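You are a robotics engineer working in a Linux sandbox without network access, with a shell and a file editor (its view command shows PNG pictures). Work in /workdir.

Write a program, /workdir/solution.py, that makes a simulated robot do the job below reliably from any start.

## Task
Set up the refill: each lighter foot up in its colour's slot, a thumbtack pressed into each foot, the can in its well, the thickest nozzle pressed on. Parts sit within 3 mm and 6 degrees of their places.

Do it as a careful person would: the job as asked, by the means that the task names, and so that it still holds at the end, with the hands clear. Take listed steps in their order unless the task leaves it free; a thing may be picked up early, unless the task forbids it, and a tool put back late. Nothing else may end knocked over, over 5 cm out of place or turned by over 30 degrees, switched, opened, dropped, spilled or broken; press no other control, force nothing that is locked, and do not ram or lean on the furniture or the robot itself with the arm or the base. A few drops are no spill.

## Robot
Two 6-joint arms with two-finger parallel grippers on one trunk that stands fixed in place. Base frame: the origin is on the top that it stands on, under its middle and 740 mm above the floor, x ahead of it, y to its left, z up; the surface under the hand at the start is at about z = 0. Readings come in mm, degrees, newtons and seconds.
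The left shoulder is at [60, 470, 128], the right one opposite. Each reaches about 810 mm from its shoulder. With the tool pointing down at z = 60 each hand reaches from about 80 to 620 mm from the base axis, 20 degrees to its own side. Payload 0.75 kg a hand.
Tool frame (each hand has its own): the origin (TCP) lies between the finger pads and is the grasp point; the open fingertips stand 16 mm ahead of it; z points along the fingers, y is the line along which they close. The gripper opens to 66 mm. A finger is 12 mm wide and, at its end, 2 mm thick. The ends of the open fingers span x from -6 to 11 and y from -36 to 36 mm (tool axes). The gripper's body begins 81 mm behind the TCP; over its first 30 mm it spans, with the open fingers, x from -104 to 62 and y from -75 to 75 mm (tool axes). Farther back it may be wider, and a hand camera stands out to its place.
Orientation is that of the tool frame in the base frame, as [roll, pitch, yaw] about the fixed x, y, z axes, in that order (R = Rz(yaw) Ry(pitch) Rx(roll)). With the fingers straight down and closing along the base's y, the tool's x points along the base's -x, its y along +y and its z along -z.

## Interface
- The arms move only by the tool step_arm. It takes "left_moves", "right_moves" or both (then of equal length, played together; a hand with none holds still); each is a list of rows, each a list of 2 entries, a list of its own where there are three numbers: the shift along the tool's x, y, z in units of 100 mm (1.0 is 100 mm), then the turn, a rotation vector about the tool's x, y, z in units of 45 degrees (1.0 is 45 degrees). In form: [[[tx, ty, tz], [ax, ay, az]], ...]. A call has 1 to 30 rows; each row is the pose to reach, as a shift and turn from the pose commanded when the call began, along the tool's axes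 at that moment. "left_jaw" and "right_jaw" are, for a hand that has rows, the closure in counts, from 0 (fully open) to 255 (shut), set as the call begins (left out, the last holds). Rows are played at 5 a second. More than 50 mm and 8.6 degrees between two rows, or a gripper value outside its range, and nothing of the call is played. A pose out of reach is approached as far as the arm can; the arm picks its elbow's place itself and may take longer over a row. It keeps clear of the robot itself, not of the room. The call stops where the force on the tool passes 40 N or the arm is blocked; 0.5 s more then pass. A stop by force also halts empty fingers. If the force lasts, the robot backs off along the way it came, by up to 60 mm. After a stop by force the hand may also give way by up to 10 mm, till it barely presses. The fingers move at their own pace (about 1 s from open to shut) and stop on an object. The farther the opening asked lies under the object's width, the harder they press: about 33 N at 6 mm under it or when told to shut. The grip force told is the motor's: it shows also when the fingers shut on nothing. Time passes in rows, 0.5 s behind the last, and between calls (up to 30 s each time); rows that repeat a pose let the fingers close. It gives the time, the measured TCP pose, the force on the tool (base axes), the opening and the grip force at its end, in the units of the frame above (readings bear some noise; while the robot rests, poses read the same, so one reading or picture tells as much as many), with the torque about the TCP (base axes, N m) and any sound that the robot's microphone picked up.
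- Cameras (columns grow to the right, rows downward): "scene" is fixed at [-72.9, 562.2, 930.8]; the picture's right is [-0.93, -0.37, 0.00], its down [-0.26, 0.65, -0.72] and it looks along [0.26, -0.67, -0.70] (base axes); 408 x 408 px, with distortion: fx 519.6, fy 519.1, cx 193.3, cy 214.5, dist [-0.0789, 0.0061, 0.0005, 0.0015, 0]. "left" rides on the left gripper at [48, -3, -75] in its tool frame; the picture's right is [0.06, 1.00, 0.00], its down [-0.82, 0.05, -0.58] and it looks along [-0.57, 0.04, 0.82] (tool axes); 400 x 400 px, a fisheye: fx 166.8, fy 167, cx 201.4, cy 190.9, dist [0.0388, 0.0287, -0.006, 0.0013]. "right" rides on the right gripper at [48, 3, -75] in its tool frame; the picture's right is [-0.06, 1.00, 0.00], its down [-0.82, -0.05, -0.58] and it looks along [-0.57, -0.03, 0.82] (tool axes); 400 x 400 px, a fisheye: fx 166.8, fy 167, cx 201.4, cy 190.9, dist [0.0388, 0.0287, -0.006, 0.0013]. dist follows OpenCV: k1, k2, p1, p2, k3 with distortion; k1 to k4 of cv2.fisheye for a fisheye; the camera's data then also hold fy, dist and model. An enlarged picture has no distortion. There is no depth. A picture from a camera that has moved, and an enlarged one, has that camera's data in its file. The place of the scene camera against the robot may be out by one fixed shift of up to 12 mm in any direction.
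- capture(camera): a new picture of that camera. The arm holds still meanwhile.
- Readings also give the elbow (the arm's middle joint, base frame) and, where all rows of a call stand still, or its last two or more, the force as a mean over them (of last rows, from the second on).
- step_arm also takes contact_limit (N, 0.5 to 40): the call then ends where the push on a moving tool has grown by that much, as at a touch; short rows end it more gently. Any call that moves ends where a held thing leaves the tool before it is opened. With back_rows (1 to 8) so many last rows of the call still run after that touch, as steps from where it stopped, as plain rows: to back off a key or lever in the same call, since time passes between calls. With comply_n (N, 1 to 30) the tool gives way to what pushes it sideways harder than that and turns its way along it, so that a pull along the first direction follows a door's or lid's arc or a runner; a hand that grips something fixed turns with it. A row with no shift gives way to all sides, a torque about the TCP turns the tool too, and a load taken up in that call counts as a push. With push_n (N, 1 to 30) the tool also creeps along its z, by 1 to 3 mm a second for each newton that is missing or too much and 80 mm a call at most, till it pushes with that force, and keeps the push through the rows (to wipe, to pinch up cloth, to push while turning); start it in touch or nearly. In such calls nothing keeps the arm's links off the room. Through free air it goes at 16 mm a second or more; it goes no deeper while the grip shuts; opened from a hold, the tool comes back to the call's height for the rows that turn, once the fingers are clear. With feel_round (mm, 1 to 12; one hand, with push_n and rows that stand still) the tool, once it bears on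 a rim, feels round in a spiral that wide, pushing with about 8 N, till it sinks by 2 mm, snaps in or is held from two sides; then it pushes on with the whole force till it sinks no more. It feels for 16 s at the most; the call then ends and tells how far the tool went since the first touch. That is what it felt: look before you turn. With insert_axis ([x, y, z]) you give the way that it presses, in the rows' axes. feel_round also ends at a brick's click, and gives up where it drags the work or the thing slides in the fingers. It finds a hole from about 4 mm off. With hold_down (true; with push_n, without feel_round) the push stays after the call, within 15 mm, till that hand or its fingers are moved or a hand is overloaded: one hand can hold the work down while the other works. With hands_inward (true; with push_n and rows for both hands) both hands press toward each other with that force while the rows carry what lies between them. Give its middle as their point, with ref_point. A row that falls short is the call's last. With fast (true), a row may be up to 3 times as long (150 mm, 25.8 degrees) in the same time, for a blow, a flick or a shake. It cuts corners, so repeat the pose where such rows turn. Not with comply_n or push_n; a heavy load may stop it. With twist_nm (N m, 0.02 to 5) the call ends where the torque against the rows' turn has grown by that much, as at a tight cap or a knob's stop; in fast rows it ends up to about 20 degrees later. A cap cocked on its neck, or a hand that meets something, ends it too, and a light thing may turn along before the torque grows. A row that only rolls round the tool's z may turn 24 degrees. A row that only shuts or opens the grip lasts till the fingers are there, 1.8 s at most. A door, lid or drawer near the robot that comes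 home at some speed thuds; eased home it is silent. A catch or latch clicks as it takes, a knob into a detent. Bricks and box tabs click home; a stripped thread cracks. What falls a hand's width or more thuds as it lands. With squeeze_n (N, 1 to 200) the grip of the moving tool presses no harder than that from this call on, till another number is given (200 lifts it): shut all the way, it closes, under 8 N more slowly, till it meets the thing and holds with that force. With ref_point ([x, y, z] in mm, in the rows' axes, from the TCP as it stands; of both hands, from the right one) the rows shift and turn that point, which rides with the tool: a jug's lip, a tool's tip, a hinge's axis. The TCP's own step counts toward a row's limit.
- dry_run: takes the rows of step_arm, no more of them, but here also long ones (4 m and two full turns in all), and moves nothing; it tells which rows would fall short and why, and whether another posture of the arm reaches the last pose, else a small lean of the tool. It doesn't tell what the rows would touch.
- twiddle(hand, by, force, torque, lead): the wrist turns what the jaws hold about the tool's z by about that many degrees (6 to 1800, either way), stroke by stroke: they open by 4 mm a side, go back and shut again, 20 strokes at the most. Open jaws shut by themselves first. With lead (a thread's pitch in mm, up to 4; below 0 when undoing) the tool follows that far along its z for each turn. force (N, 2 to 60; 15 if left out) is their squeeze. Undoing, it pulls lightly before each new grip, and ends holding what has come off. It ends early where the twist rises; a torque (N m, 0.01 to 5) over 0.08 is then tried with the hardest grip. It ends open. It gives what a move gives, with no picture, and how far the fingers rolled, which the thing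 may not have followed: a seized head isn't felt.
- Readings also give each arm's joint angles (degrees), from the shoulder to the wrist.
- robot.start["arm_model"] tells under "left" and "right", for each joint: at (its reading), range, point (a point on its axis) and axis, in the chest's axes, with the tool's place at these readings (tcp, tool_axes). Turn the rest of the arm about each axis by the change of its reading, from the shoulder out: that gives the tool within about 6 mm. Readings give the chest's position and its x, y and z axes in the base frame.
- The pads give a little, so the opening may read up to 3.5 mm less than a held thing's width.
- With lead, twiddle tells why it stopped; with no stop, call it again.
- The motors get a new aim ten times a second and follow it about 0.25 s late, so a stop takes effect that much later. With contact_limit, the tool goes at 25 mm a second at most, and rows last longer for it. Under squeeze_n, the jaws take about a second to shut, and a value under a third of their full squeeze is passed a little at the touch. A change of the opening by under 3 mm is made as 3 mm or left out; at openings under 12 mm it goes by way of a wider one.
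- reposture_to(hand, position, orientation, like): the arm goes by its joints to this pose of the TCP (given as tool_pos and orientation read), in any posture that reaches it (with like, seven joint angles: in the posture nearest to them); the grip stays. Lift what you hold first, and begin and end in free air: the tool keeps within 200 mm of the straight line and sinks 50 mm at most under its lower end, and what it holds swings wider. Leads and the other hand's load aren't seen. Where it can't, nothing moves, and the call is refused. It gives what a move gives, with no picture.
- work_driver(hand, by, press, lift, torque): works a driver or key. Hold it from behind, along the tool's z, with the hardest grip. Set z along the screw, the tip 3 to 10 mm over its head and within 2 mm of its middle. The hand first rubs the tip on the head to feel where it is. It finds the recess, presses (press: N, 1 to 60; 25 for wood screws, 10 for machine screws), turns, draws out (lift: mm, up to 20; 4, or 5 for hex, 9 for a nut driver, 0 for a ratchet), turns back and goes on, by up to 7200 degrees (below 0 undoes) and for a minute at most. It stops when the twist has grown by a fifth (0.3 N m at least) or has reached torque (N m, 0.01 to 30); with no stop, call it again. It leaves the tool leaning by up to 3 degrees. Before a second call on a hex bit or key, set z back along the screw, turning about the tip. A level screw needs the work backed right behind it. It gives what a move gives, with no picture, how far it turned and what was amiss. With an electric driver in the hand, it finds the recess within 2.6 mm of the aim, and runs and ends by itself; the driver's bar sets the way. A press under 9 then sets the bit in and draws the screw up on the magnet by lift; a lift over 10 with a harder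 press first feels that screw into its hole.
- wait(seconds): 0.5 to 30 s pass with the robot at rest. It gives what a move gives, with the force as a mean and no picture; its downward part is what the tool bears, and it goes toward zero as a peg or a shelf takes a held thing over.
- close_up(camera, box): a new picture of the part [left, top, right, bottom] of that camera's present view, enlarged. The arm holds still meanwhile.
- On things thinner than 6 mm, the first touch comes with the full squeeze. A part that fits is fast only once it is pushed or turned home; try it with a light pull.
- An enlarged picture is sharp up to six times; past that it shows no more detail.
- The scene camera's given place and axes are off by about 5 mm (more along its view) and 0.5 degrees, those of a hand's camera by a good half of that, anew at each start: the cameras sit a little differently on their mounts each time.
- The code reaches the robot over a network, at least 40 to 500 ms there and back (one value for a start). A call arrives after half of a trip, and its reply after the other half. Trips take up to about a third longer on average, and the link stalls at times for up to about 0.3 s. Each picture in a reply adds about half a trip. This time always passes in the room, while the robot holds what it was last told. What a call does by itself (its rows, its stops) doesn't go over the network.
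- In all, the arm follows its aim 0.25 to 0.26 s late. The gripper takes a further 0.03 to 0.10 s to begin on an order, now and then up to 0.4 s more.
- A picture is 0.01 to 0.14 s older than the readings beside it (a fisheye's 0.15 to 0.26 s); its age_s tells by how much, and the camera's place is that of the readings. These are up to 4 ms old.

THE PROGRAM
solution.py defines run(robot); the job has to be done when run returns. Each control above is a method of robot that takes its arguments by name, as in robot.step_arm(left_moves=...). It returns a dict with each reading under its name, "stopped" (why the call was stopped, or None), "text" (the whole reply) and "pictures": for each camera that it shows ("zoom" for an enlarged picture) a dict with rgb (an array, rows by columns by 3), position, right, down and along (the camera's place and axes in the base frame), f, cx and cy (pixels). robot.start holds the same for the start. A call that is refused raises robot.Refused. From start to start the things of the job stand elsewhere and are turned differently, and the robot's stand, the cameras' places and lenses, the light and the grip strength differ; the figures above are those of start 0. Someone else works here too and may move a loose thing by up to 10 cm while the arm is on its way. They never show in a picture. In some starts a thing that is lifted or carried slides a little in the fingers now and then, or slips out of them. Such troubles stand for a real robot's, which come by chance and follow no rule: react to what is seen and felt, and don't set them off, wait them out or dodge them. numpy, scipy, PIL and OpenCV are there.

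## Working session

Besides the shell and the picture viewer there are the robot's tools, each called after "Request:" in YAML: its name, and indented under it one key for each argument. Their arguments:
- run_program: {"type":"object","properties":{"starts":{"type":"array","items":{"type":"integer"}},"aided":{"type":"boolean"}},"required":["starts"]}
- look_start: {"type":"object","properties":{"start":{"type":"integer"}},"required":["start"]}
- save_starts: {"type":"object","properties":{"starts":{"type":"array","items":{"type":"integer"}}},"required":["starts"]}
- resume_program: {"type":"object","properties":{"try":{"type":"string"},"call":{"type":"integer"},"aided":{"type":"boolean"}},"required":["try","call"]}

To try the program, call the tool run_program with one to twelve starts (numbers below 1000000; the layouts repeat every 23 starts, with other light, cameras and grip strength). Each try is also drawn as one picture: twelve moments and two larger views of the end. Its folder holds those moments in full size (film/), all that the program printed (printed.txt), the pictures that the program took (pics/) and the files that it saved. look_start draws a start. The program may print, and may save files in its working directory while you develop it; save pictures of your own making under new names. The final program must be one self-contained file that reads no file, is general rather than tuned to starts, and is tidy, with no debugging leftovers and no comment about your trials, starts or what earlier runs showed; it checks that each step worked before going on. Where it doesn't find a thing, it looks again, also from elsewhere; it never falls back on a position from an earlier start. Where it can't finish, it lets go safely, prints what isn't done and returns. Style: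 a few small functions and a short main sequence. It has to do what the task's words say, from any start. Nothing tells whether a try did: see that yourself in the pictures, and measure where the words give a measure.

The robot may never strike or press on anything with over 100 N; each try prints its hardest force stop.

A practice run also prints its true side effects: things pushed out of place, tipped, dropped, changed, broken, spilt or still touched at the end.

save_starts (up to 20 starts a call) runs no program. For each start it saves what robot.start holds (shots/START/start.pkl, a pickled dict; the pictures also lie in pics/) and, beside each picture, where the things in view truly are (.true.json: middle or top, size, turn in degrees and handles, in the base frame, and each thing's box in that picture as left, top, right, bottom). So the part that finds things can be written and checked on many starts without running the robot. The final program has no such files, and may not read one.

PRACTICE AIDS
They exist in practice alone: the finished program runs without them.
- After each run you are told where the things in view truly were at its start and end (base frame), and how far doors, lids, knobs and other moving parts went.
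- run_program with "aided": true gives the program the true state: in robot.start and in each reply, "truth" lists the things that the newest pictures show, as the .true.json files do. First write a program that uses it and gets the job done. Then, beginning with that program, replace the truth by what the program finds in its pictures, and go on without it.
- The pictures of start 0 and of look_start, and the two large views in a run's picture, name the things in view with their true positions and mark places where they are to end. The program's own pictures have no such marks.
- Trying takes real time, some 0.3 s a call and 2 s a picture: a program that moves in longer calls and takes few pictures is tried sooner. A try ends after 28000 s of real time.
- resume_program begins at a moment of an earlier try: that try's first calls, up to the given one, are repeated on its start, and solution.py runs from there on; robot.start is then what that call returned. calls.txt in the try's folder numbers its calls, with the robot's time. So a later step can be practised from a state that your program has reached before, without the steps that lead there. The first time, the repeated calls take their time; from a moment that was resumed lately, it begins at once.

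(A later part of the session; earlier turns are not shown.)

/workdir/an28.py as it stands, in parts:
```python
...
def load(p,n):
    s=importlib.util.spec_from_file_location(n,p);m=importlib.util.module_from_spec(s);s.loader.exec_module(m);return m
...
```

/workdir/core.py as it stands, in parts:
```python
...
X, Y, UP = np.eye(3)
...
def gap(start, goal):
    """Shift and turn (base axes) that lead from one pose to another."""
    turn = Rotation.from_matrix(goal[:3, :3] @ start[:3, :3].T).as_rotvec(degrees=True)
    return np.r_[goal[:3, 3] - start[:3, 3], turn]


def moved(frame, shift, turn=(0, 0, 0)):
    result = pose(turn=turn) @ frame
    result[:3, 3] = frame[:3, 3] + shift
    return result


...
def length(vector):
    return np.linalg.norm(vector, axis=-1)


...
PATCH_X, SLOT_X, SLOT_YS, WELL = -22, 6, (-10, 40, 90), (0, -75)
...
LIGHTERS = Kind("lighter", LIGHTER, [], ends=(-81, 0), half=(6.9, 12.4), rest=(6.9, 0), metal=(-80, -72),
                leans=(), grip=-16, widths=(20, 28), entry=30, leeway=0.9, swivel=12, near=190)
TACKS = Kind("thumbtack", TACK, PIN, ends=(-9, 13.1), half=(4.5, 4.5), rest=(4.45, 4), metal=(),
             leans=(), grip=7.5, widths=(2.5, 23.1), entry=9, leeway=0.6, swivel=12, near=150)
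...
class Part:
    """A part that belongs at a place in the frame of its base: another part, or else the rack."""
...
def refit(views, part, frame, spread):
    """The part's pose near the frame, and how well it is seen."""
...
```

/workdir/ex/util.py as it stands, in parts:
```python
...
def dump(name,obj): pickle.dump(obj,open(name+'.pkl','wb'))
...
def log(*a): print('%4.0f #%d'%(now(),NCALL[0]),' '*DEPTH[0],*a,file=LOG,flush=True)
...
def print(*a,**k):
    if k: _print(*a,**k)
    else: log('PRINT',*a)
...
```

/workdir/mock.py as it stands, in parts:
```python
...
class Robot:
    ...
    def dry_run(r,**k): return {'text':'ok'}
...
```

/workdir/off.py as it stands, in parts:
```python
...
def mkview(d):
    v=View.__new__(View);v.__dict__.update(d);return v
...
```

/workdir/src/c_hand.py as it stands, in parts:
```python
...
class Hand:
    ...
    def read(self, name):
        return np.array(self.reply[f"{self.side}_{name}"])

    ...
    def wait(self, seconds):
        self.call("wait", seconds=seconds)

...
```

```bash
cd /workdir && for f in $(grep -l "PRINT.*\(thumbtack\|nozzle\).*isn't in its place" runs/0[34]*/log.txt); do echo == $f; grep -B14 -m1 "PRINT.*\(thumbtack\|nozzle\).*isn't in its place" $f | grep -E "push|refit|PRINT" | sed 's/  */ /g' | cut -c1-200; done; cat an28.py; cat off.py | head -40
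```

```text
== runs/036_start1/log.txt
1454 #828 refit@83 thumbta [ 2.7 90.9 99.7] tilt[12.4 -2.3] yaw0 0.81 moved [-3.8 0.1 0.6] dz0.4
1479 #836 refit@85 thumbta [ 10.8 90.2 100.2] tilt[-7.3 2.2] yaw0 0.56 moved [ 4.2 -0.3 0.6] dz0.5
1504 #844 refit@87 thumbta [11.9 90.6 99.7] tilt[ 1.8 -0.2] yaw-0 0.74 moved [ 5.4 -0.1 -0.5] dz0.8
1547 #859 push 9.1:4(0.1,0.6) 7.0:4(-0.2,0.8) 6.9:4(0.3,1.4) 6.6:6 6.5:7 6.2:9 6.2:10 lat [0.4 1.4] F [-1.3 2.2 9.9] w 6.0
1556 #868 push 5.3:10(0.1,1.3) 2.6:9(-1.6,0.6) 1.2:8(-2.7,0.6) -1.6:7 -3.0:8 -3.1:9 -3.3:12 -3.4:12 -3.5:14 lat [-0.7 2.1] F [-6.4 1.1 13.5] w 6.0
1577 #889 refit@89 thumbta [ 6.3 88.7 98.6] tilt[ 0.8 -0.3] yaw-0 0.18 moved [-0.4 -2.3 14. ] dz-5.1
1585 #897 refit@91 thumbta [ 6.4 88.6 98.5] tilt[0.1 2.5] yaw0 0.17 moved [-0.3 -2.4 13.9] dz-6.0
1594 #905 refit@93 thumbta [ 5. 87.9 93.3] tilt[-3. -7.7] yaw-0 0.08 moved [-1.7 -3.1 8.8] dz-4.8
1594 #905 PRINT At the green thumbtack on the red lighter: the green thumbtack on the red lighter isn't in its place.
== runs/036_start5/log.txt
1141 #635 PRINT At the green thumbtack on the yellow lighter: the green thumbtack on the yellow lighter doesn't go in.
1182 #652 push 7.8:3(0.1,-0.5) 5.3:5(-0.7,-1.0) 3.2:4(-0.6,-0.7) 2.2:4 2.0:12 lat [ 0.1 -0.4] F [-1.2 -1.3 12. ] w 6.0
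1200 #668 refit@66 thumbta [ -57.3 -156.4 4.5] down90 0.95 moved [2.3 1.8 0. ] dz0.0
1254 #691 refit@68 lighter [ 7.7 40.2 88.8] tilt[-0. 0.] yaw-1 0.00 moved [ 1.5 -1.5 -0.8] dz-1.2
1254 #691 PRINT At the green thumbtack on the yellow lighter: the yellow lighter isn't in its place.
== runs/038_start38/log.txt
1769 #945 push 9.6:4(0.2,-0.1) 7.6:-0(-0.0,0.0) lat [-0. 0.] F [-0.8 -0.8 -0.5] w 0.0
1785 #959 push 7.6:1(-0.0,0.1) 7.5:3(-0.1,0.6) 7.4:3(-0.0,0.7) 5.8:3 4.7:4 3.3:3 .. 0.8:6 0.8:6 -0.9:5 -1.0:7 -1.0:8 -1.1:9 lat [ 1.7 -0.1] F [ 0.4 -1.2 9.4] w 0.0
1795 #969 refit@87 lighter [ 6. 90.9 87.7] tilt[-0. -0.] yaw0 0.94 moved [ 0.3 -0.3 -0.2] dz0.2
1795 #971 refit@89 thumbta [ 4. 93.3 116.2] tilt[18.9 -3.8] yaw1 0.37 moved [-1.4 0.1 -0.1] dz0.1
1795 #971 PRINT Trouble: the green thumbtack on the red lighter doesn't sit well in the hand.
1810 #982 refit@91 thumbta [ 5.4 82.8 96.4] tilt[-0.6 -1.6] yaw0 0.16 moved [-0.3 -8.3 8.5] dz-5.0
1820 #990 refit@93 thumbta [ 6.7 88.9 99.9] tilt[-0.3 -1.3] yaw0 0.18 moved [ 1. -2.2 12.1] dz-4.3
1830 #998 refit@95 thumbta [ 6.7 89.7 100.8] tilt[0.3 2.3] yaw-0 0.30 moved [ 1. -1.5 12.9] dz-3.6
1830 #998 PRINT Trouble: the green thumbtack on the red lighter isn't in its place.
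== runs/038_start40/log.txt
2584 #1327 push 7.4:3(0.0,-0.7) 5.6:3(0.3,-0.7) 3.8:3(0.0,0.3) 2.7:4 1.4:3 0.2:3 -1.8:2 -2.6:3 -4.5:3 lat [-0.1 0.5] F [-0.3 0.8 3. ] w 0.0
2593 #1337 refit@143 can [ 3.9 -74.7 134.4] tilt[-0. 0.] yaw0 1.07 moved [1.4 0.6 2. ] dz1.5
2593 #1339 refit@145 nozzle [ 2.4 -75.8 169. ] tilt[-0.5 -0.6] yaw-0 0.04 moved [-1. -0.7 5.4] dz-2.6
2593 #1339 PRINT Trouble: the black nozzle on the blue can doesn't sit well in the hand.
2608 #1350 refit@147 nozzle [ 1.5 -73.8 141.3] tilt[ 2. -2.1] yaw0 0.00 moved [-1. 1.5 2.1] dz0.5
2617 #1358 refit@149 nozzle [ -0.3 -72.7 137.6] tilt[ 3.7 -3.6] yaw0 0.00 moved [-2.8 2.6 -1.5] dz-0.2
2627 #1366 refit@151 nozzle [ 6.5 -73.6 140.8] tilt[-4.6 -0.9] yaw-0 0.01 moved [4. 1.7 1.7] dz-0.9
2627 #1366 PRINT Trouble: the black nozzle on the blue can isn't in its place.
== runs/040_start26/log.txt
1161 #666 refit@53 lighter [ 6. -9.8 88.2] tilt[-0. -0.1] yaw3 0.93 moved [-0.1 -1.4 0.1] dz1.0
1161 #668 refit@55 thumbta [ 7.1 -9.8 114.6] tilt[2.9 0.9] yaw0 0.91 moved [ 0.9 0. -0.1] dz0.4
1175 #672 PRINT Trouble: the right hand has lost its hold.
1190 #685 refit@57 thumbta [ 5.5 -8.2 88.9] tilt[0.8 2.5] yaw-0 0.00 moved [-0.6 0.2 0.7] dz-0.3
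1198 #693 refit@59 thumbta [ 6.6 -9.4 88.6] tilt[-3.8 3.1] yaw0 0.00 moved [ 0.5 -1. 0.5] dz-0.1
1208 #701 refit@61 thumbta [ 8. -5.8 91.7] tilt[-3.5 6.8] yaw0 0.15 moved [1.9 2.7 3.6] dz1.6
1208 #701 PRINT Trouble: the green thumbtack on the purple lighter isn't in its place.
== runs/040_start27/log.txt
1724 #882 refit@84 lighter [ 5.6 40.7 87.3] tilt[-0. -0.1] yaw1 0.95 moved [ 0.1 -0.5 -1. ] dz0.2
1724 #884 refit@86 thumbta [ 7.8 47.2 113.3] tilt[ 0.3 -2.7] yaw0 0.89 moved [ 1.8 0.2 -0. ] dz0.4
1765 #895 refit@88 thumbta [ 4.6 39.9 99.7] tilt[-0.4 2.5] yaw-0 0.89 moved [-0.9 -0.1 -0.3] dz0.3
1781 #900 refit@90 thumbta [ 5.4 41.2 99.4] tilt[ 0.4 -0. ] yaw-0 0.89 moved [0.2 0.2 0.7] dz0.2
1793 #910 push 9.0:3(0.0,1.1) 7.5:3(0.0,1.3) 5.9:2(-0.4,-0.1) 5.1:3 3.1:4 3.1:4 3.1:5 3.0:8 2.9:7 2.7:9 lat [1.7 0.3] F [1.4 1.4 9.3] w 6.0
1812 #924 refit@92 thumbta [ 5.3 39.8 99.7] tilt[ 0.2 -0.9] yaw-0 0.21 moved [-0.2 -1.5 8.7] dz-4.1
1822 #932 refit@94 thumbta [ 5.8 39.1 100.9] tilt[ 5.6 -1.3] yaw-0 0.20 moved [ 0.3 -2.1 9.8] dz-3.8
1832 #940 refit@96 thumbta [ 5.6 39.1 101. ] tilt[ 0.4 -3.2] yaw0 0.20 moved [ 0.1 -2.1 9.9] dz-4.1
1832 #940 PRINT Trouble: the green thumbtack on the yellow lighter isn't in its place.
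import sys,pickle,numpy as np,importlib.util
def load(p,n):
    s=importlib.util.spec_from_file_location(n,p);m=importlib.util.module_from_spec(s);s.loader.exec_module(m);return m
A,B=load('tmp/core_before_tidy.py','a'),load('core.py','b')
def mk(M,D):
    o=[]
    for d in D: v=M.View.__new__(M.View);v.__dict__.update(d);v.covers=list(v.covers);o.append(v)
    return o
def part(M,k,c): return M.Part({x.name:x for x in (M.LIGHTERS,M.TACKS,M.NOZZLES,M.CANS)}[k],c,(0,0,0))
worst=0;n=0
for V in pickle.load(open('runs/045_start21/views.pkl','rb')):
    R=[]
    for M in (A,B):
        vs=mk(M,V[1])
        if len(V)==8: F,s=M.refit(vs,part(M,V[2],V[3]),V[4],V[5]);R.append(np.r_[F.ravel(),s])
        elif len(V)==4: R.append(np.ravel([np.r_[F.ravel(),s] for F,s in M.spot(vs[0],part(M,V[2],V[3]))]+[np.zeros(17)]))
        else:
            for v in vs: v.covers=v.covers[:2]
            L=M.find_leaflet(vs);R.append(np.r_[L.corners.ravel(),np.ravel([b.corners for b in M.find_clutter(vs,(L,*M.RACK))])]);print(M.slot_colours(vs))
    worst=max(worst,np.abs(R[0]-R[1]).max());n+=1
print(n,worst)
S=pickle.load(open('shots/0/start.pkl','rb'));R=[]
for M in (A,B):
    h=M.Hand(type('R',(),{'start':S}),'right');rng=np.random.default_rng(0);sg=[]
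    for k in range(6):
        v=M.View.__new__(M.View);v.joints=h.joints()+rng.normal(0,15,6);v.read=h.chain(v.joints)[0]
        sg.append((v,M.inverse(v.read@h.seat())@M.pose(rng.normal(0,2,3),rng.normal(0,1,3)),np.eye(6)))
    M.calibrate(h,sg);R.append(h.faults)
print(np.abs(R[0]-R[1]).max(),np.abs(R[0]).max())
import pickle,numpy as np,cv2,sys,glob
from core import *
np.set_printoptions(precision=2,suppress=True,linewidth=200)
def mkview(d):
    v=View.__new__(View);v.__dict__.update(d);return v
def save(f,im): cv2.imwrite(f,np.ascontiguousarray(np.clip(im,0,255).astype(np.uint8)[:,:,::-1]))
def ortho(v,x0,x1,y0,y1,z,s):
    xs=x1-(np.arange(int((x1-x0)*s))+.5)/s;ys=y1-(np.arange(int((y1-y0)*s))+.5)/s
    Xx,Yy=np.meshgrid(xs,ys,indexing='ij');P=np.stack([Xx,Yy,np.full(Xx.shape,z)],-1)
    uv=v.pixels(P).astype(np.float32)
    return cv2.remap(v.rgb,uv[...,0],uv[...,1],cv2.INTER_CUBIC),v.holds(P)
def grid(im,x1,y1,s,step=10):
    im=np.clip(im,0,255).astype(np.uint8).copy();o=im.copy()
    for i in range(0,im.shape[0],int(step*s)): cv2.line(o,(0,i),(im.shape[1],i),(0,255,255),1);cv2.putText(im,str(int(x1-i/s)),(0,i),0,.35,(255,255,255),1)
    for j in range(0,im.shape[1],int(step*s)): cv2.line(o,(j,0),(j,im.shape[0]),(0,255,255),1);cv2.putText(im,str(int(y1-j/s)),(j,10+10*(j//int(step*s)%2)),0,.35,(255,255,255),1)
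    return cv2.addWeighted(im,.8,o,.2,0)
def tile(ims,cols,size=400):
    ims=[cv2.resize(np.clip(i,0,255).astype(np.uint8),(size,size),interpolation=cv2.INTER_CUBIC if i.shape[0]<size else cv2.INTER_AREA) for i in ims]
    while len(ims)%cols: ims.append(ims[0]*0)
    return np.vstack([np.hstack(ims[i:i+cols]) for i in range(0,len(ims),cols)])
def drawn(v,shape,frame,covers=(),gain=1.3):
    im=np.clip(v.rgb*gain,0,255).astype(np.uint8).copy()
    h=painted(v,covers,3)
    cv2.drawContours(im,cv2.findContours(h.astype(np.uint8),0,1)[0],-1,(0,120,255),1)
    for p in v.pixels(carry(frame,rim_points(v,shape,frame,h))): cv2.circle(im,tuple((p*16).astype(int)),12,(255,0,255),-1,16,4)
    return im
```

```bash
cd /workdir && cat > an31.py <<'E'
import glob,re
from off import *
rows=[]
for f in sorted(glob.glob('runs/04[4-9]_start*/log.txt')):
    L=open(f).read().split('\n');V=None
    for i,l in enumerate(L):
        m=re.search(r'entered (tack)\D*(-?[\d.]+)',l)
        r=m and re.search(r'refit@(\d+) ',L[i+1])
        if r:
            V=V or {v[0]:v for v in pickle.load(open(f[:-7]+'views.pkl','rb')) if len(v)==8}
            v=V[int(r[1])];vs=[mkview(dict(d)) for d in v[1]];p=Part(TACKS,'green',(0,0,0));p.seated=True
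            F,s=refit(vs,p,v[4],v[5]);t=lambda F:np.degrees(np.arcsin(F[0,2]))
            rows.append((t(v[6]),v[7],t(F),s,*gap(v[4],F)[:3]))
            if abs(t(F))>15 or abs(t(v[6]))>20 or s<.7: print(f[5:-8],r[1],np.array(rows[-1]))
R=np.array(rows);print(len(R));print(np.percentile(R,[0,5,50,95,100],axis=0))
E
python an31.py
```

```text
044_start60 71 [25.53  0.84 -2.08  0.92 -0.06 -0.01 -1.04]
045_start44 71 [23.3   0.83 -2.19  0.9  -0.52 -0.23 -0.36]
049_start83 53 [-35.91   0.84  -7.45   0.88  -0.66   0.04   0.74]
80
[[-35.91   0.79  -8.92   0.84  -1.58  -0.42  -1.04]
 [-12.97   0.83  -6.61   0.84  -0.95  -0.32  -0.57]
 [ -1.91   0.89  -2.02   0.9   -0.11   0.02   0.01]
 [ 17.3    0.93   3.82   0.93   0.3    0.39   0.63]
 [ 25.53   0.95   9.75   0.95   0.49   0.56   1.28]]
```

```bash
cd /workdir && cat > an32.py <<'E'
import glob,re
from off import *
rows=[]
for f in sorted(glob.glob('runs/04[59]_start*/log.txt')):
    L=open(f).read().split('\n');V={v[0]:v for v in pickle.load(open(f[:-7]+'views.pkl','rb')) if len(v)==8};out=[];late=False
    for i,l in enumerate(L):
        late|='install tack' in l
        if re.search(r'inspect (red|yellow|purple) lighter',l):
            r=next((re.search(r'refit@(\d+) ',x) for x in L[i+1:i+4] if 'refit@' in x),None)
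            if not r: continue
            v=V[int(r[1])];vs=[mkview(dict(d)) for d in v[1]];p=Part(LIGHTERS,v[3],(0,0,0));p.seated=True
            h=vs[1].camera[2,3];F,s=refit(vs,p,v[4],(2,2,8,.3,.3,3));F=moved(F,(h-vs[1].camera[2,3])/2*UP)
            y=min(SLOT_YS,key=lambda y:abs(y-F[1,3]));e=F[:3,3]-[6,y,87];rows.append((late,*e,length(e),s))
            out.append(('*' if late else '')+'%.1f'%e[2])
    print(f[5:-8],*out,flush=True)
R=np.array(rows)
for k in (0,1): print(np.percentile(R[R[:,0]==k,1:],[0,5,50,95,100],axis=0))
E
python an32.py
```

```text
045_start20 1.7 1.6 1.7 1.8 0.5 0.2 *1.6 *1.1 *-0.6
045_start21 2.3 2.2 1.5 2.2 0.9 1.1 *2.3 *1.7 *0.8
045_start22 1.3 1.2 1.4 1.0 0.6 0.2 *1.0 *1.0 *0.4
045_start43 1.6 1.7 1.5 1.5 1.4 1.5 *1.9 *1.6 *1.8
045_start44 2.3 2.3 2.0 2.2 0.5 0.7 *2.4 *1.9 *-0.2
045_start45 1.8 2.0 1.1 1.5 0.6 0.8 *0.3 *1.3 *0.6
045_start46 1.5 0.0 1.5 1.3 0.9 1.5 *-0.2 *1.5 *1.5
045_start47 2.3 3.0 2.3 2.5 1.1 1.0 *2.1 *2.1 *1.5
045_start48 2.0 1.7 1.2 1.1 0.8 1.0 *1.3 *1.3 *1.0
045_start49 2.1 1.9 1.1 1.1 0.7 0.9 *2.3 *1.5 *0.7
045_start50 2.7 2.3 2.1 1.8 0.3 0.2 *2.2 *1.8 *0.1
045_start51 3.0 2.8 2.2 3.0 0.8 0.2 *3.1 *2.3 *1.2
049_start54 1.9 1.7 1.6 1.9 0.8 1.4
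049_start56 2.6 4.0 3.0 1.4 2.2 0.7 0.7
049_start82 1.3 1.5 1.5 1.2 1.9 1.1
049_start83 2.1 2.1 1.8 1.8 0.5 0.6 *-14.7 *2.1 *2.7
[[-1.1  -1.37  0.03  0.65  0.77]
 [-0.58 -0.71  0.28  1.01  0.88]
 [ 0.21  0.69  1.51  1.78  0.92]
 [ 0.83  1.62  2.85  3.14  0.95]
 [ 1.26  1.93  4.03  4.25  0.96]]
[[ -0.83  -1.61 -14.73   0.69   0.  ]
 [ -0.26  -0.96  -0.28   0.81   0.7 ]
 [  0.37   0.47   1.5    1.83   0.79]
 [  0.86   1.58   2.41   2.97   0.84]
 [  1.4    2.01   3.08  14.74   0.87]]
```

```bash
cd /workdir && for s in 54 82; do uniq -c runs/046_start$s/printed.txt | cut -c1-160 | head -20; tail -3 runs/046_start$s/calls.txt; ls runs/046_start$s/pics | tail -3; done; sed -n '38,68p' runs/049_start54/log.txt | sed 's/  */ /g' | cut -c1-200
```

```text
    285 Trouble: the right hand has no free way to [-265.   -6.  142.].
      1 Not done: the purple lighter, the yellow lighter, the red lighter, the green thumbtack on the purple lighter, the green thumbtack on the yellow lighter,
1017 927.2 s wait
1018 927.4 s dry_run
1019 927.6 s dry_run
179_zoom.png
190_zoom.json
190_zoom.png
      1 Trouble: the black nozzle on the blue can isn't in the hand.
      1 Trouble: the purple lighter isn't in the hand.
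      1 Trouble: the yellow lighter isn't in the hand.
      1 Trouble: row 1 steps farther than a row can; nothing moved.
     42 Trouble: the right hand has no free way to [-90. -60. 220.].
      1 Not done: the purple lighter, the yellow lighter, the red lighter, the green thumbtack on the purple lighter, the green thumbtack on the yellow lighter,
1218 2425.1 s wait
1219 2427.1 s wait
1220 2428.6 s wait
998_zoom.png
999_zoom.json
999_zoom.png
 274 #147 refit@3 can [ 2.8 256.5 127.3] tilt[-0. 0.] yaw-0 0.97 moved [-0.2 -0.7 -0. ] dz0.0
 274 #147 clear_away blue can
 280 #149 easiest_grasp blue can
 280 #150 = <right open54> 3.36 
 280 #150 pick blue can <right open54>
 292 #154 refit@4 can [ 3. 256.8 127.3] tilt[-0. -0.] yaw-0 0.94 moved [0.1 0.3 0. ] dz0.0
 304 #159 close_in 2 [ 0.6 -0.5 0.8] [-0. 0.2 -0.2]
 306 #160 grip 37.8/31N/0
 308 #161 SHORT right [-1.9 2.3 24.3 2.3 -0.9 -0.1] [64.5 36.8 58.3 -9.3 57.1 9.8] [ -7. 244. 157.] head53 lean32 roll0 [ 1.8 2.5 -5.2]
 308 #161 = None [ 1. 254. 116.] head53 lean32 roll0 w37.8
 308 #161 spare_place blue can <right open54>
 308 #163 = [-260. -0. 127.3] tilt[-0. -0.] yaw-0 
 327 #176 push 7.9:3(0.9,0.2) 5.7:3(0.9,-0.0) 4.3:2(0.4,-0.3) 2.7:2 0.9:3 -0.6:3 -1.6:3 -3.5:7 lat [0.2 0.1] F [-1.1 0.8 6.7] w 37.8
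 336 #182 make_way tack purple lighter
 344 #186 spot@5 []
 351 #190 spot@6 []
 356 #194 spot@7 []
 356 #194 survey 0 0 0 0
 456 #257 spot@8 ['[-258.4 -0.7 127.3] tilt[-0. -0.] yaw-0 0.97']
 460 #261 refit@9 can [-258.7 -0.7 127.3] tilt[-0. -0.] yaw0 0.96 moved [-0.4 -0. -0. ] dz0.0
 460 #261 = None 
 purple lighter: [-115.6 -258.4 6.9] down67
 yellow lighter: [-175.5 -199.2 6.9] down106 | [-22. 24.3 42.9] down90
 red lighter: [ 0.3 -291.1 6.9] down70
 green thumbtack on the purple lighter: [-89.4 67.1 4.4] down-83 | [81.9 -9.8 4.4] down171 | [ 89.9 -94.1 4.4] down-128
 green thumbtack on the yellow lighter: [81.9 -9.8 4.4] down171 | [ 89.9 -94.1 4.4] down-128
 green thumbtack on the red lighter: [ 89.9 -94.1 4.4] down-128
 blue can: [-258.7 -0.7 127.3] tilt[-0. -0.] yaw0
 black nozzle on the blue can: [ 6.1 -144.1 -0. ] tilt[-0. -0.] yaw0
 477 #265 spot@10 ['[-88.7 67.6 4.4] down-82 0.77']
 477 #265 clear_away tack purple lighter
```

View /workdir/runs/046_start54/film.png

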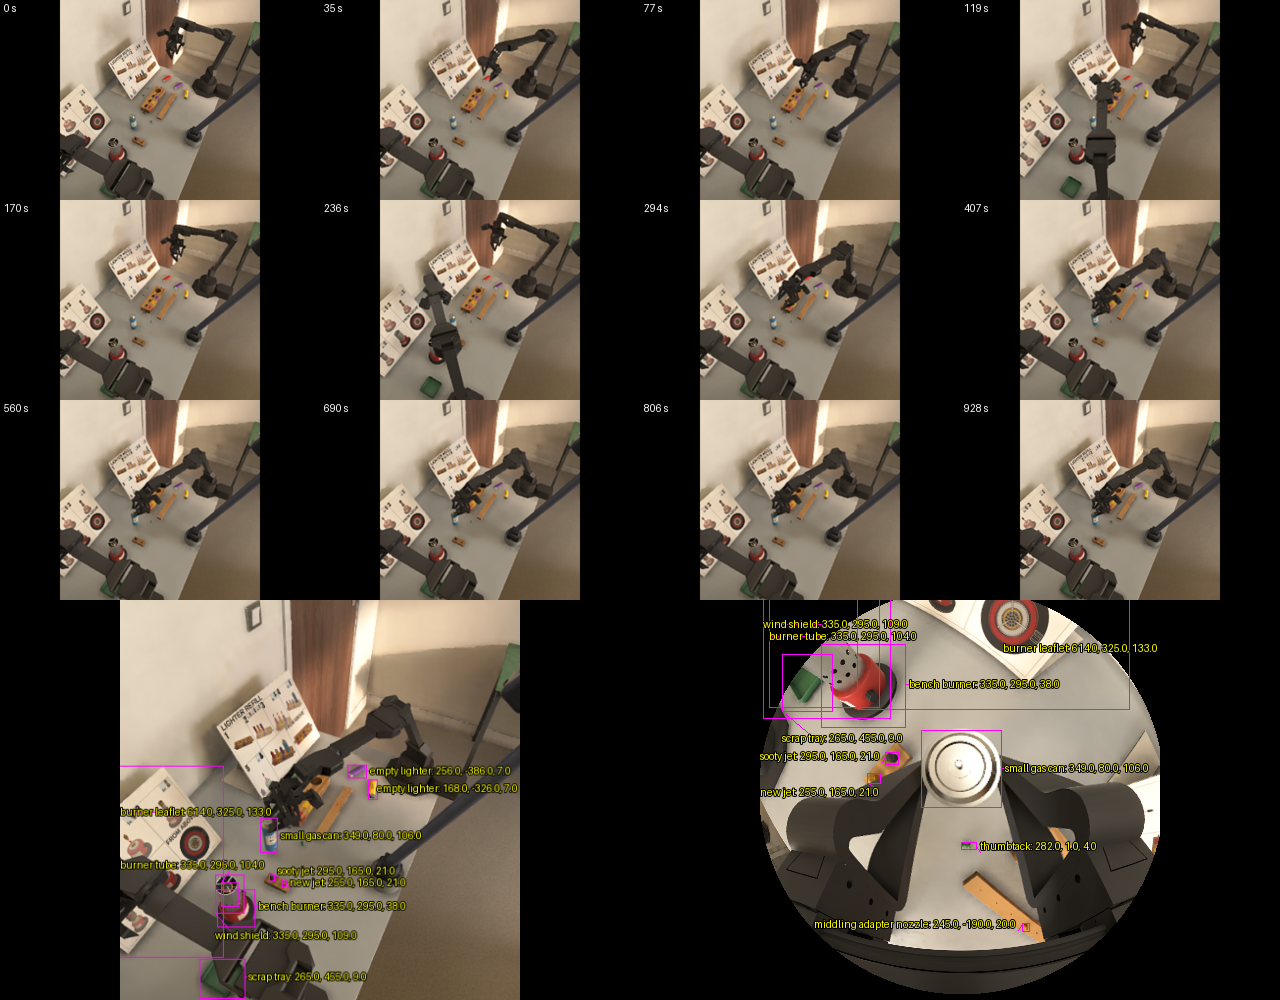

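View /workdir/runs/046_start82/film.png

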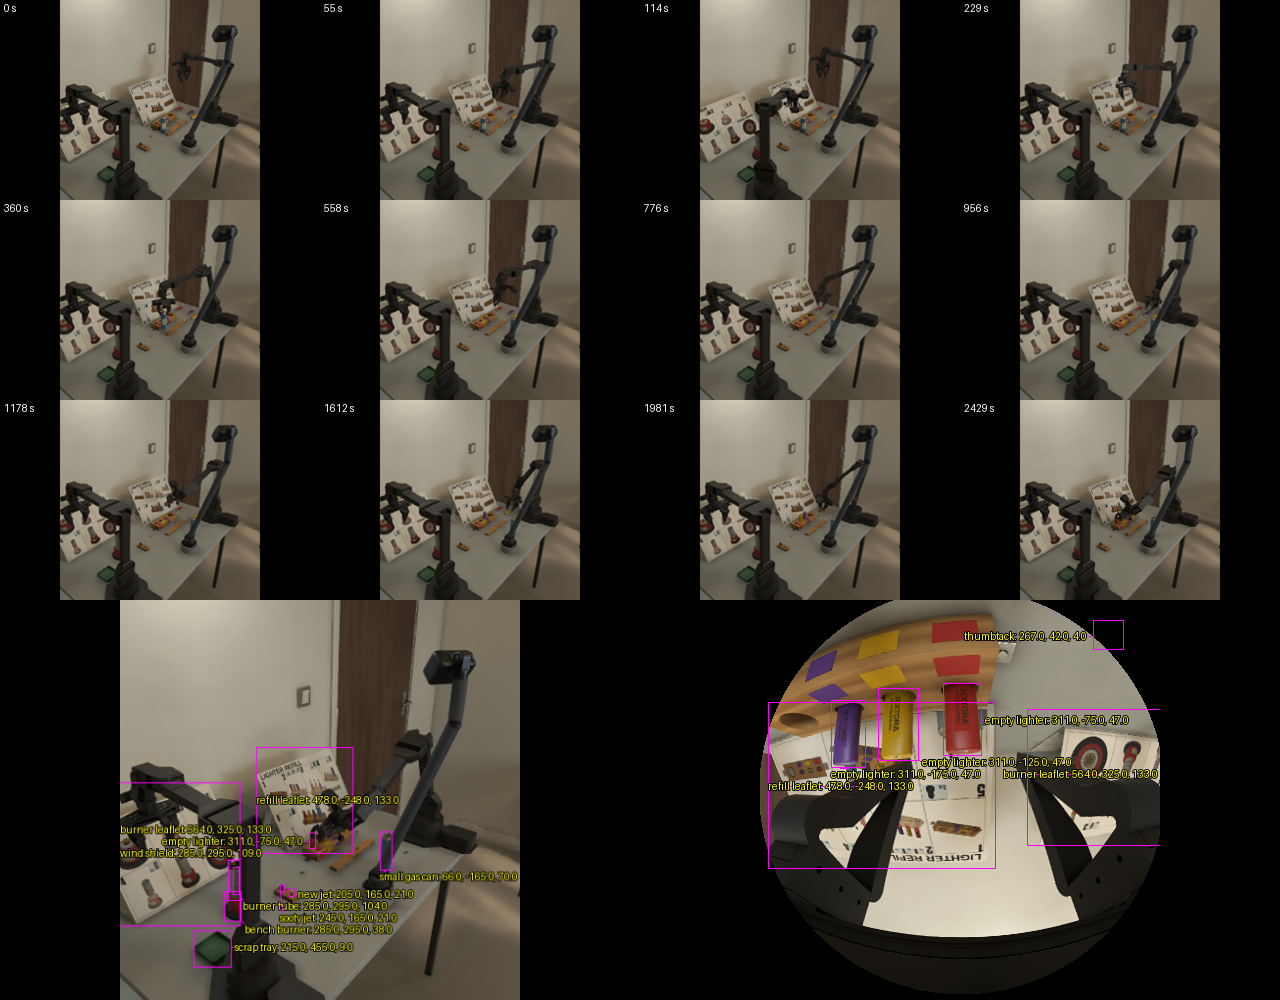

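```bash
cd /workdir && awk '{print $1,$2,$4}' runs/046_start82/calls.txt | tail -112 | head -32 | tr '\n' ';'; echo; awk '{print $1,$2,$4}' runs/046_start54/calls.txt | sed -n '148,172p' | tr '\n' ';'
cat > solution.py <<'E'
import pickle
def run(robot):
    r=robot.wait(seconds=0.5)
    print(r['text'])
    pickle.dump({k:v for k,v in r.items() if k!='pictures'},open('reply.pkl','wb'))
    for dz in (20,50,90,130):
        import numpy as np
        from scipy.spatial.transform import Rotation
        R=Rotation.from_euler('xyz',r['right_orientation'],True).as_matrix()
        print(dz,robot.dry_run(right_moves=[[(np.array([0,0,dz])@R/100).tolist(),[0,0,0]]])['text'][:500])
E
```

```text
1109 2194.0 wait;1110 2195.9 wait;1111 2197.5 wait;1112 2199.4 wait;1113 2200.8 wait;1114 2202.7 wait;1115 2204.1 wait;1116 2206.0 wait;1117 2207.4 wait;1118 2209.3 wait;1119 2210.7 wait;1120 2212.7 wait;1121 2214.1 wait;1122 2217.4 step_arm;1123 2223.2 step_arm;1124 2224.9 step_arm;1125 2228.9 wait;1126 2230.3 wait;1127 2235.2 wait;1128 2236.7 wait;1129 2239.4 wait;1130 2240.8 wait;1131 2244.5 wait;1132 2245.9 wait;1133 2249.5 wait;1134 2251.0 wait;1135 2254.5 wait;1136 2255.9 wait;1137 2259.5 wait;1138 2261.0 wait;1139 2264.4 wait;1140 2265.9 wait;
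148 274.1 step_arm;149 275.2 step_arm;150 278.6 dry_run;151 284.3 step_arm;152 289.9 step_arm;153 291.1 step_arm;154 292.2 step_arm;155 294.0 wait;156 294.1 close_up;157 295.9 step_arm;158 297.9 step_arm;159 299.9 step_arm;160 301.0 step_arm;161 305.6 step_arm;162 310.3 step_arm;163 315.0 step_arm;164 317.0 step_arm;165 318.6 step_arm;166 318.9 dry_run;167 319.0 dry_run;168 320.7 wait;169 320.9 dry_run;170 321.1 dry_run;171 322.9 wait;172 323.1 dry_run;
```

```bash
cd /workdir && awk '{print $1,$2,$4}' runs/046_start82/calls.txt | sed -n '1050,1112p' | tr '\n' ';'
```

```text
1050 2070.3 step_arm;1051 2075.2 step_arm;1052 2075.7 close_up;1053 2076.3 close_up;1054 2077.9 step_arm;1055 2079.2 step_arm;1056 2080.5 step_arm;1057 2096.7 step_arm;1058 2098.0 step_arm;1059 2099.4 step_arm;1060 2100.9 step_arm;1061 2102.6 step_arm;1062 2103.9 step_arm;1063 2105.3 step_arm;1064 2106.6 step_arm;1065 2108.0 step_arm;1066 2109.9 wait;1067 2111.5 wait;1068 2111.9 close_up;1069 2112.6 close_up;1070 2114.3 step_arm;1071 2119.4 step_arm;1072 2124.3 step_arm;1073 2129.2 step_arm;1074 2129.7 close_up;1075 2130.3 close_up;1076 2131.9 step_arm;1077 2133.3 step_arm;1078 2137.2 step_arm;1079 2138.5 step_arm;1080 2139.9 step_arm;1081 2141.3 step_arm;1082 2143.1 step_arm;1083 2144.4 step_arm;1084 2145.8 step_arm;1085 2147.2 step_arm;1086 2148.5 step_arm;1087 2150.4 wait;1088 2151.8 wait;1089 2152.3 close_up;1090 2152.9 close_up;1091 2154.5 step_arm;1092 2159.4 step_arm;1093 2159.9 close_up;1094 2160.6 close_up;1095 2162.1 step_arm;1096 2163.6 step_arm;1097 2165.0 step_arm;1098 2166.3 step_arm;1099 2178.1 step_arm;1100 2179.4 step_arm;1101 2180.7 step_arm;1102 2182.1 step_arm;1103 2183.4 step_arm;1104 2184.8 step_arm;1105 2186.9 step_arm;1106 2188.6 step_arm;1107 2190.7 step_arm;1108 2192.6 wait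;1109 2194.0 wait;1110 2195.9 wait;1111 2197.5 wait;1112 2199.4 wait;
```

Request:
resume_program:
  try: "046_start54"
  call: 167

```text
start 54: the program ran to its end; ended at 321 s after 5 calls; force stops 0; side effects: rf can is still touched; picture: runs/050_start54/film.png
truly, at the start (base frame, mm): empty lighter middle [168.0, -326.0, 7.0], turned 16.0 degrees; empty lighter middle [256.0, -386.0, 7.0], turned -24.0 degrees; empty lighter middle [370.0, -418.0, 7.0], turned -21.0 degrees; small gas can middle [357.0, 91.0, 70.0], turned -80.0 degrees; burner tube middle [335.0, 295.0, 104.0], turned -90.0 degrees; wind shield middle [335.0, 295.0, 109.0], turned -90.0 degrees; scrap tray middle [265.0, 455.0, 9.0], turned -90.0 degrees; bench burner middle [335.0, 295.0, 38.0], turned -90.0 degrees; burner leaflet middle [614.0, 325.0, 133.0], turned -90.0 degrees; sooty jet middle [295.0, 165.0, 21.0], turned -90.0 degrees; refill leaflet middle [581.0, -311.0, 133.0], turned -92.0 degrees; new jet middle [255.0, 165.0, 21.0], turned -90.0 degrees
truly, at the end (base frame, mm): empty lighter middle [168.0, -326.0, 7.0], turned 16.0 degrees; empty lighter middle [256.0, -386.0, 7.0], turned -24.0 degrees; small gas can middle [350.0, 77.0, 91.0], turned -80.0 degrees; thumbtack middle [282.0, 1.0, 4.0], turned 52.0 degrees; sooty jet middle [295.0, 165.0, 21.0], turned -90.0 degrees; new jet middle [255.0, 165.0, 21.0], turned -90.0 degrees; burner tube middle [335.0, 295.0, 104.0], turned -90.0 degrees; wind shield middle [335.0, 295.0, 109.0], turned -90.0 degrees; bench burner middle [335.0, 295.0, 38.0], turned -90.0 degrees; scrap tray middle [265.0, 455.0, 9.0], turned -90.0 degrees; middling adapter nozzle middle [245.0, -190.0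, 20.0], turned -90.0 degrees; burner leaflet middle [614.0, 325.0, 133.0], turned -90.0 degrees; refill leaflet middle [581.0, -311.0, 133.0], turned -92.0 degrees
truly, parts that move: light switch rocker turns from -7 (shut) to 7 (open) degrees: 7 at the start, 7 to 7 on the way, 7 at the end
time_s: 320.2
left_tool_pos: [390.5, 473.5, 260.3]
left_orientation: [179.5, -0.1, 178.2]
left_contact_force: [1.6, 0.8, -0.2]
left_mean force: [1.42, -0.14, 0.38]
left_torque: [-0.02, -0.01, 0.01]
left_width: 65.9
left_gripper_force: 0.1
left_joint angles: [-0.3, -5.2, 0.0, 89.9, -0.5, 95.4, -2.2]
left_elbow: [91.8, 469.9, 432.0]
right_tool_pos: [347.0, 73.8, 130.7]
right_orientation: [174.7, -29.1, 54.9]
right_contact_force: [0.8, 1.3, -6.0]
right_mean force: [0.61, 1.05, -5.25]
right_torque: [0.16, -0.15, 0.02]
right_width: 37.8
right_gripper_force: 31.5
right_joint angles: [65.5, 35.8, 0.0, 60.3, -12.5, 56.6, -163.7]
right_elbow: [153.0, -265.9, 336.0]
chest position: [-0.1, 0.1, 128.1]
chest axes: [[1.0, 0.0, 0.0], [0.0, 1.0, 0.0], [0.0, 0.0, 1.0]]
20 every row is in reach
50 every row is in reach
90 every row is in reach
130 every row is in reach
```

```bash
cd /workdir && cat an16.py; ls runs/050_start54; cat mock.py
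```

```text
from an12 import *
def layout(s):
    b=bench(s);P,b.furniture,b.leaflet=pickle.load(open(f'cache/layout{s}.pkl','rb'))
    for p,(c,f) in zip(b.parts,P): p.colour,p.frame=c,f
    return b
def gtxt(p,g):
    if g is None: return 'NONE'
    T=p.frame@inverse(g.held);return '%s l%d h%d %s t%d o%d'%(g.hand.side[0].upper(),np.degrees(np.arccos(np.clip(-T[2,2],-1,1)))+.5,bearing(T[:3,2]-1e-3*T[:3,0]),'r0' if T[2,0]<0 else 'r180',np.degrees(np.arcsin(T[2,1])),g.opening)
def clear(b,p,o):
    t=time.time();g,e=easiest_grasp(b,p);s='%s%s'%(p.kind.name[:3],p.middle()[:2].astype(int))
    if e<1: o.append('%s %.1f %s %.0fs'%(s,e,gtxt(p,g),time.time()-t))
    if g is None: return False
    f=spare_place(b,p,g)
    if f is p.frame: o.append(s+' NOPLACE');return False
    p.frame=f;return True
if __name__=='__main__':
  for s in map(int,sys.argv[1:]):
    t=time.time();b=layout(s);o=[];n=0
    if WORK_ZONE.distance(b.can.middle())<0: clear(b,b.can,o);n+=1
    for p in (*b.tacks,b.nozzle):
        if p.frame is not None and SLOTS.distance(p.middle())<85 and not in_well(p.middle()): clear(b,p,o);n+=1
    for p in b.parts:
        if p.frame is None or in_well(p.middle()): continue
        for k in range(4):
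            if final_grasp(b,p): break
            n+=1
            if not clear(b,p,o): break
        if k>1: o.append('%s x%d'%(p.kind.name[:3],k))
        p.frame=p.goal();p.seated=True
    print(s,'%.0fs n%d'%(time.time()-t,n),' | '.join(o).replace('[ ','[').replace('  ',' '),flush=True)
calls.txt
film
film.png
printed.txt
reply.pkl
solution.py
# smoke test of the control flow on an ideal kinematic robot: mock.py LAYOUT [seed for mishaps]
import sys,os,pickle,types,numpy as np,random
D='/workdir/tmp/mock'+sys.argv[1];os.makedirs(D,exist_ok=True);os.chdir(D);sys.path.insert(0,'/workdir')
s=int(sys.argv[1]);rnd=random.Random(int(sys.argv[2])) if len(sys.argv)>2 else None
src=open('/workdir/solution.py').read();i=src.find('# ---- dev harness');core,har=(src[:i],src[i:]) if i>0 else (src,'')
G={'__name__':'sol'};exec(compile(core,'solution.py','exec'),G);globals().update({k:v for k,v in G.items() if k[0]!='_'})
S=pickle.load(open(f'/workdir/shots/{s}/start.pkl','rb'));P,furn,leaf=pickle.load(open(f'/workdir/cache/layout{s%23}.pkl','rb'))
W=[dict(colour=c,frame=f) for c,f in P if f is not None];HS={};HELD={}
class Robot:
    start=S;Refused=type('Refused',(Exception,),{});state={k:v for k,v in S.items() if k!='pictures'}
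    def wait(r,seconds): r.state=dict(r.state,time_s=r.state['time_s']+seconds,stopped=None,heard=None);return r.state
    def dry_run(r,**k): return {'text':'ok'}
    def step_arm(r,**k):
        side='left' if 'left_moves' in k else 'right';h=HS[side];rows=k[side+'_moves'];assert 0<len(rows)<=30
        d=np.diff(np.r_[np.zeros((1,2,3)),rows],axis=0);assert length(d[:,0]).max()<.5 and length(d[:,1]).max()*45<8.9,(length(d[:,0]).max(),length(d[:,1]).max()*45)
        T=h.read_pose()@pose(np.multiply(rows[-1][0],100),np.multiply(rows[-1][1],45));st=dict(r.state,stopped=None,heard=None);st['time_s']+=.5+len(rows)/5
        q=h.solve(h.base@T,-25);st[side+'_contact_force']=[0,0,0.]
        if q is not None: st[side+'_joint angles']=np.insert(q,2,0).tolist()
        st[side+'_tool_pos']=T[:3,3].tolist();st[side+'_orientation']=Rotation.from_matrix(T[:3,:3]).as_euler('xyz',True).tolist();T=h.base@T
        if carry(T,np.vstack(fingers(20)))[:,2].min()<.2: st[side+'_contact_force']=[0,0,6.]
        if side in HELD:
            w,held=HELD[side];w['frame']=T@held;z=w['frame'][2,3];home=next((p for p in B0[0].parts if p.colour==w['colour'] and length(p.goal()[:2,3]-w['frame'][:2,3])<3),None) if standing(w['frame']) and w['frame'][0,3]>-9 and abs(w['frame'][1,3])<99 else None
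            if home and z<home.goal()[2,3]+.8: st[side+'_contact_force']=[0,0,6.5 if k.get('squeeze_n') else 40];st['heard']='snap';w['frame'][2,3]=home.goal()[2,3];HELD[side]=(dict(w),held)
            if rnd and rnd.random()<.02 and not home and z>100 and w['colour'] in('green','black'):
                w['frame']=lying((*(T[:2,3]+[rnd.gauss(0,40),rnd.gauss(0,40)]),4.45),rnd.uniform(0,360),4) if rnd.random()<.6 or w['colour']=='black' else pose((-60,T[1,3],13.1),180*X)
                if RACK[0].distance(w['frame'][:3,3])<3: w['frame'][2,3]+=36
                del HELD[side];st['stopped']='the held thing left the tool';st[side+'_width']=0.
        j=k.get(side+'_jaw')
        if j==255:
            w=min(W,key=lambda w:length(w['frame'][:3,3]-T[:3,3])*(.3 if w['colour'] not in('green','black') else 1)+50*(w['colour']!=WANT[0]));HELD[side]=w,inverse(T)@w['frame'];st[side+'_width']={'green':7.5,'black':4,'blue':38}.get(w['colour'],24)
        elif j is not None:
            st[side+'_width']=66*(1-j/255);w=HELD.pop(side,[None])[0]
            if w and -.95<w['frame'][2,2]<.7: w['frame']=lying((*w['frame'][:2,3],{'green':4.45,'black':3.8,'blue':19.6}.get(w['colour'],6.9)),bearing(-w['frame'][:3,2]))
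        r.state=st;return st
WANT=[None];B0=[None]
def look(h,point,radius):
    v=View(dict(rgb=np.zeros((40,40,3),np.uint8),f=40,cx=20,cy=20),h.where()@h.seat());v.grey=np.ones(3);v.scale=1;v.point,v.radius=point,radius;return v
def spot(v,p): return [(w['frame'].copy(),.9) for w in W if w['colour']==p.colour and length((p.middle(w['frame'])-v.point)[:2])<v.radius and not(standing(w['frame']) and w['frame'][2,3]>80 and RACK[0].distance(w['frame'][:3,3]*[1,1,0])<0)]
def refit(views,p,f,spread):
    WANT[0]=p.colour;w=min((w for w in W if w['colour']==p.colour),key=lambda w:length(w['frame'][:3,3]-f[:3,3]));F=w['frame'].copy()
    if abs(F[2,2])>.7: F=moved(f,F[:3,3]-f[:3,3])
    return F,.9*(length(F[:3,3]-f[:3,3])<12)
init=Bench.__init__
def binit(b,r):
    init(b,r);B0[0]=b;HS.update(left=b.left,right=b.right)
def learn(h):
    key='_'.join(str(x) for x in S['pictures']['right']['position']);h.base=pickle.load(open(f'/workdir/cache/{h.side}_{key}.pkl','rb'))[1];h.grey=np.ones(3)
Bench.__init__=binit;Hand.look=look;Hand.correction=lambda *a:np.eye(4)
G.update(spot=spot,refit=refit,find_leaflet=lambda v:leaf,find_clutter=lambda *a:furn[15:],slot_colours=lambda v:[c for c,f in P[:3]],learn_arm=learn)
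exec(compile('\n'*core.count('\n')+har,'solution.py','exec'),G);G['note']=lambda *a:None;G.get('CAP',[0])[0]=9000
G['run'](Robot())
if har: os.system("grep -E 'PRINT|end real|Error' log.txt | cut -c1-140 | tail -12")
```

Request:
resume_program:
  try: "046_start82"
  call: 1108

```text
start 82: the program ran to its end; ended at 2175 s after 5 calls; force stops 0; side effects: none; picture: runs/051_start82/film.png
truly, at the start (base frame, mm): empty lighter middle [169.0, -374.0, 7.0], turned -5.0 degrees; empty lighter middle [231.0, -419.0, 7.0], turned 0.0 degrees; empty lighter middle [336.0, -413.0, 7.0], turned -1.0 degrees; small gas can middle [238.0, -58.0, 70.0], turned -72.0 degrees; thumbtack middle [267.0, 42.0, 4.0], turned 177.0 degrees; thick adapter nozzle middle [354.0, -97.0, 3.0], turned -128.0 degrees; burner tube middle [285.0, 295.0, 104.0], turned -90.0 degrees; wind shield middle [285.0, 295.0, 109.0], turned -90.0 degrees; burner leaflet middle [564.0, 325.0, 133.0], turned -90.0 degrees; bench burner middle [285.0, 295.0, 38.0], turned -90.0 degrees; refill leaflet middle [478.0, -248.0, 133.0], turned -92.0 degrees; scrap tray middle [215.0, 455.0, 9.0], turned -90.0 degrees; thin adapter nozzle middle [195.0, -270.0, 20.0], turned -90.0 degrees; middling adapter nozzle middle [195.0, -190.0, 20.0], turned -90.0 degrees; sooty jet middle [245.0, 165.0, 21.0], turned -90.0 degrees; light switch rocker middle [686.0, -500.0, 453.0], turned to 7.0 degrees (shut -7.0, open 7.0)
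truly, at the end (base frame, mm): empty lighter middle [311.0, -125.0, 47.0], turned 93.0 degrees; empty lighter middle [311.0, -175.0, 47.0], turned 89.0 degrees; empty lighter middle [311.0, -75.0, 47.0], turned 91.0 degrees; small gas can middle [66.0, -165.0, 70.0], turned -28.0 degrees; thumbtack middle [267.0, 42.0, 4.0], turned 177.0 degrees; sooty jet middle [245.0, 165.0, 21.0], turned -90.0 degrees; new jet middle [205.0, 165.0, 21.0], turned -90.0 degrees; refill leaflet middle [478.0, -248.0, 133.0], turned -92.0 degrees; burner tube middle [285.0, 295.0, 104.0], turned -90.0 degrees; wind shield middle [285.0, 295.0, 109.0], turned -90.0 degrees; bench burner middle [285.0, 295.0, 38.0], turned -90.0 degrees; burner leaflet middle [564.0, 325.0, 133.0], turned -90.0 degrees
truly, parts that move: light switch rocker turns from -7 (shut) to 7 (open) degrees: 7 at the start, 7 to 7 on the way, 7 at the end
time_s: 2172.7
left_tool_pos: [314.8, 33.2, 177.3]
left_orientation: [-177.0, 53.9, 92.8]
left_contact_force: [2.0, -1.7, 1.0]
left_mean force: [1.73, -1.74, 1.12]
left_torque: [0.03, 0.02, -0.1]
left_width: 66.0
left_gripper_force: 0.1
left_joint angles: [46.9, 8.4, 0.0, 105.5, 61.6, 39.6, -82.4]
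left_elbow: [130.0, 395.1, 415.9]
right_tool_pos: [288.5, -72.4, 102.7]
right_orientation: [179.8, 57.6, -178.3]
right_contact_force: [1.4, 0.1, -3.6]
right_mean force: [0.62, 0.33, -3.67]
right_torque: [0.07, 0.04, 0.17]
right_width: 66.0
right_gripper_force: 0.1
right_joint angles: [81.3, 19.6, 0.0, 107.4, -68.0, 63.4, 118.7]
right_elbow: [84.2, -314.9, 391.0]
chest position: [0.1, -0.1, 128.1]
chest axes: [[1.0, 0.0, 0.0], [0.0, 1.0, 0.0], [0.0, 0.0, 1.0]]
20 every row is in reach
50 every row is in reach
90 every row is in reach
130 every row is in reach
```

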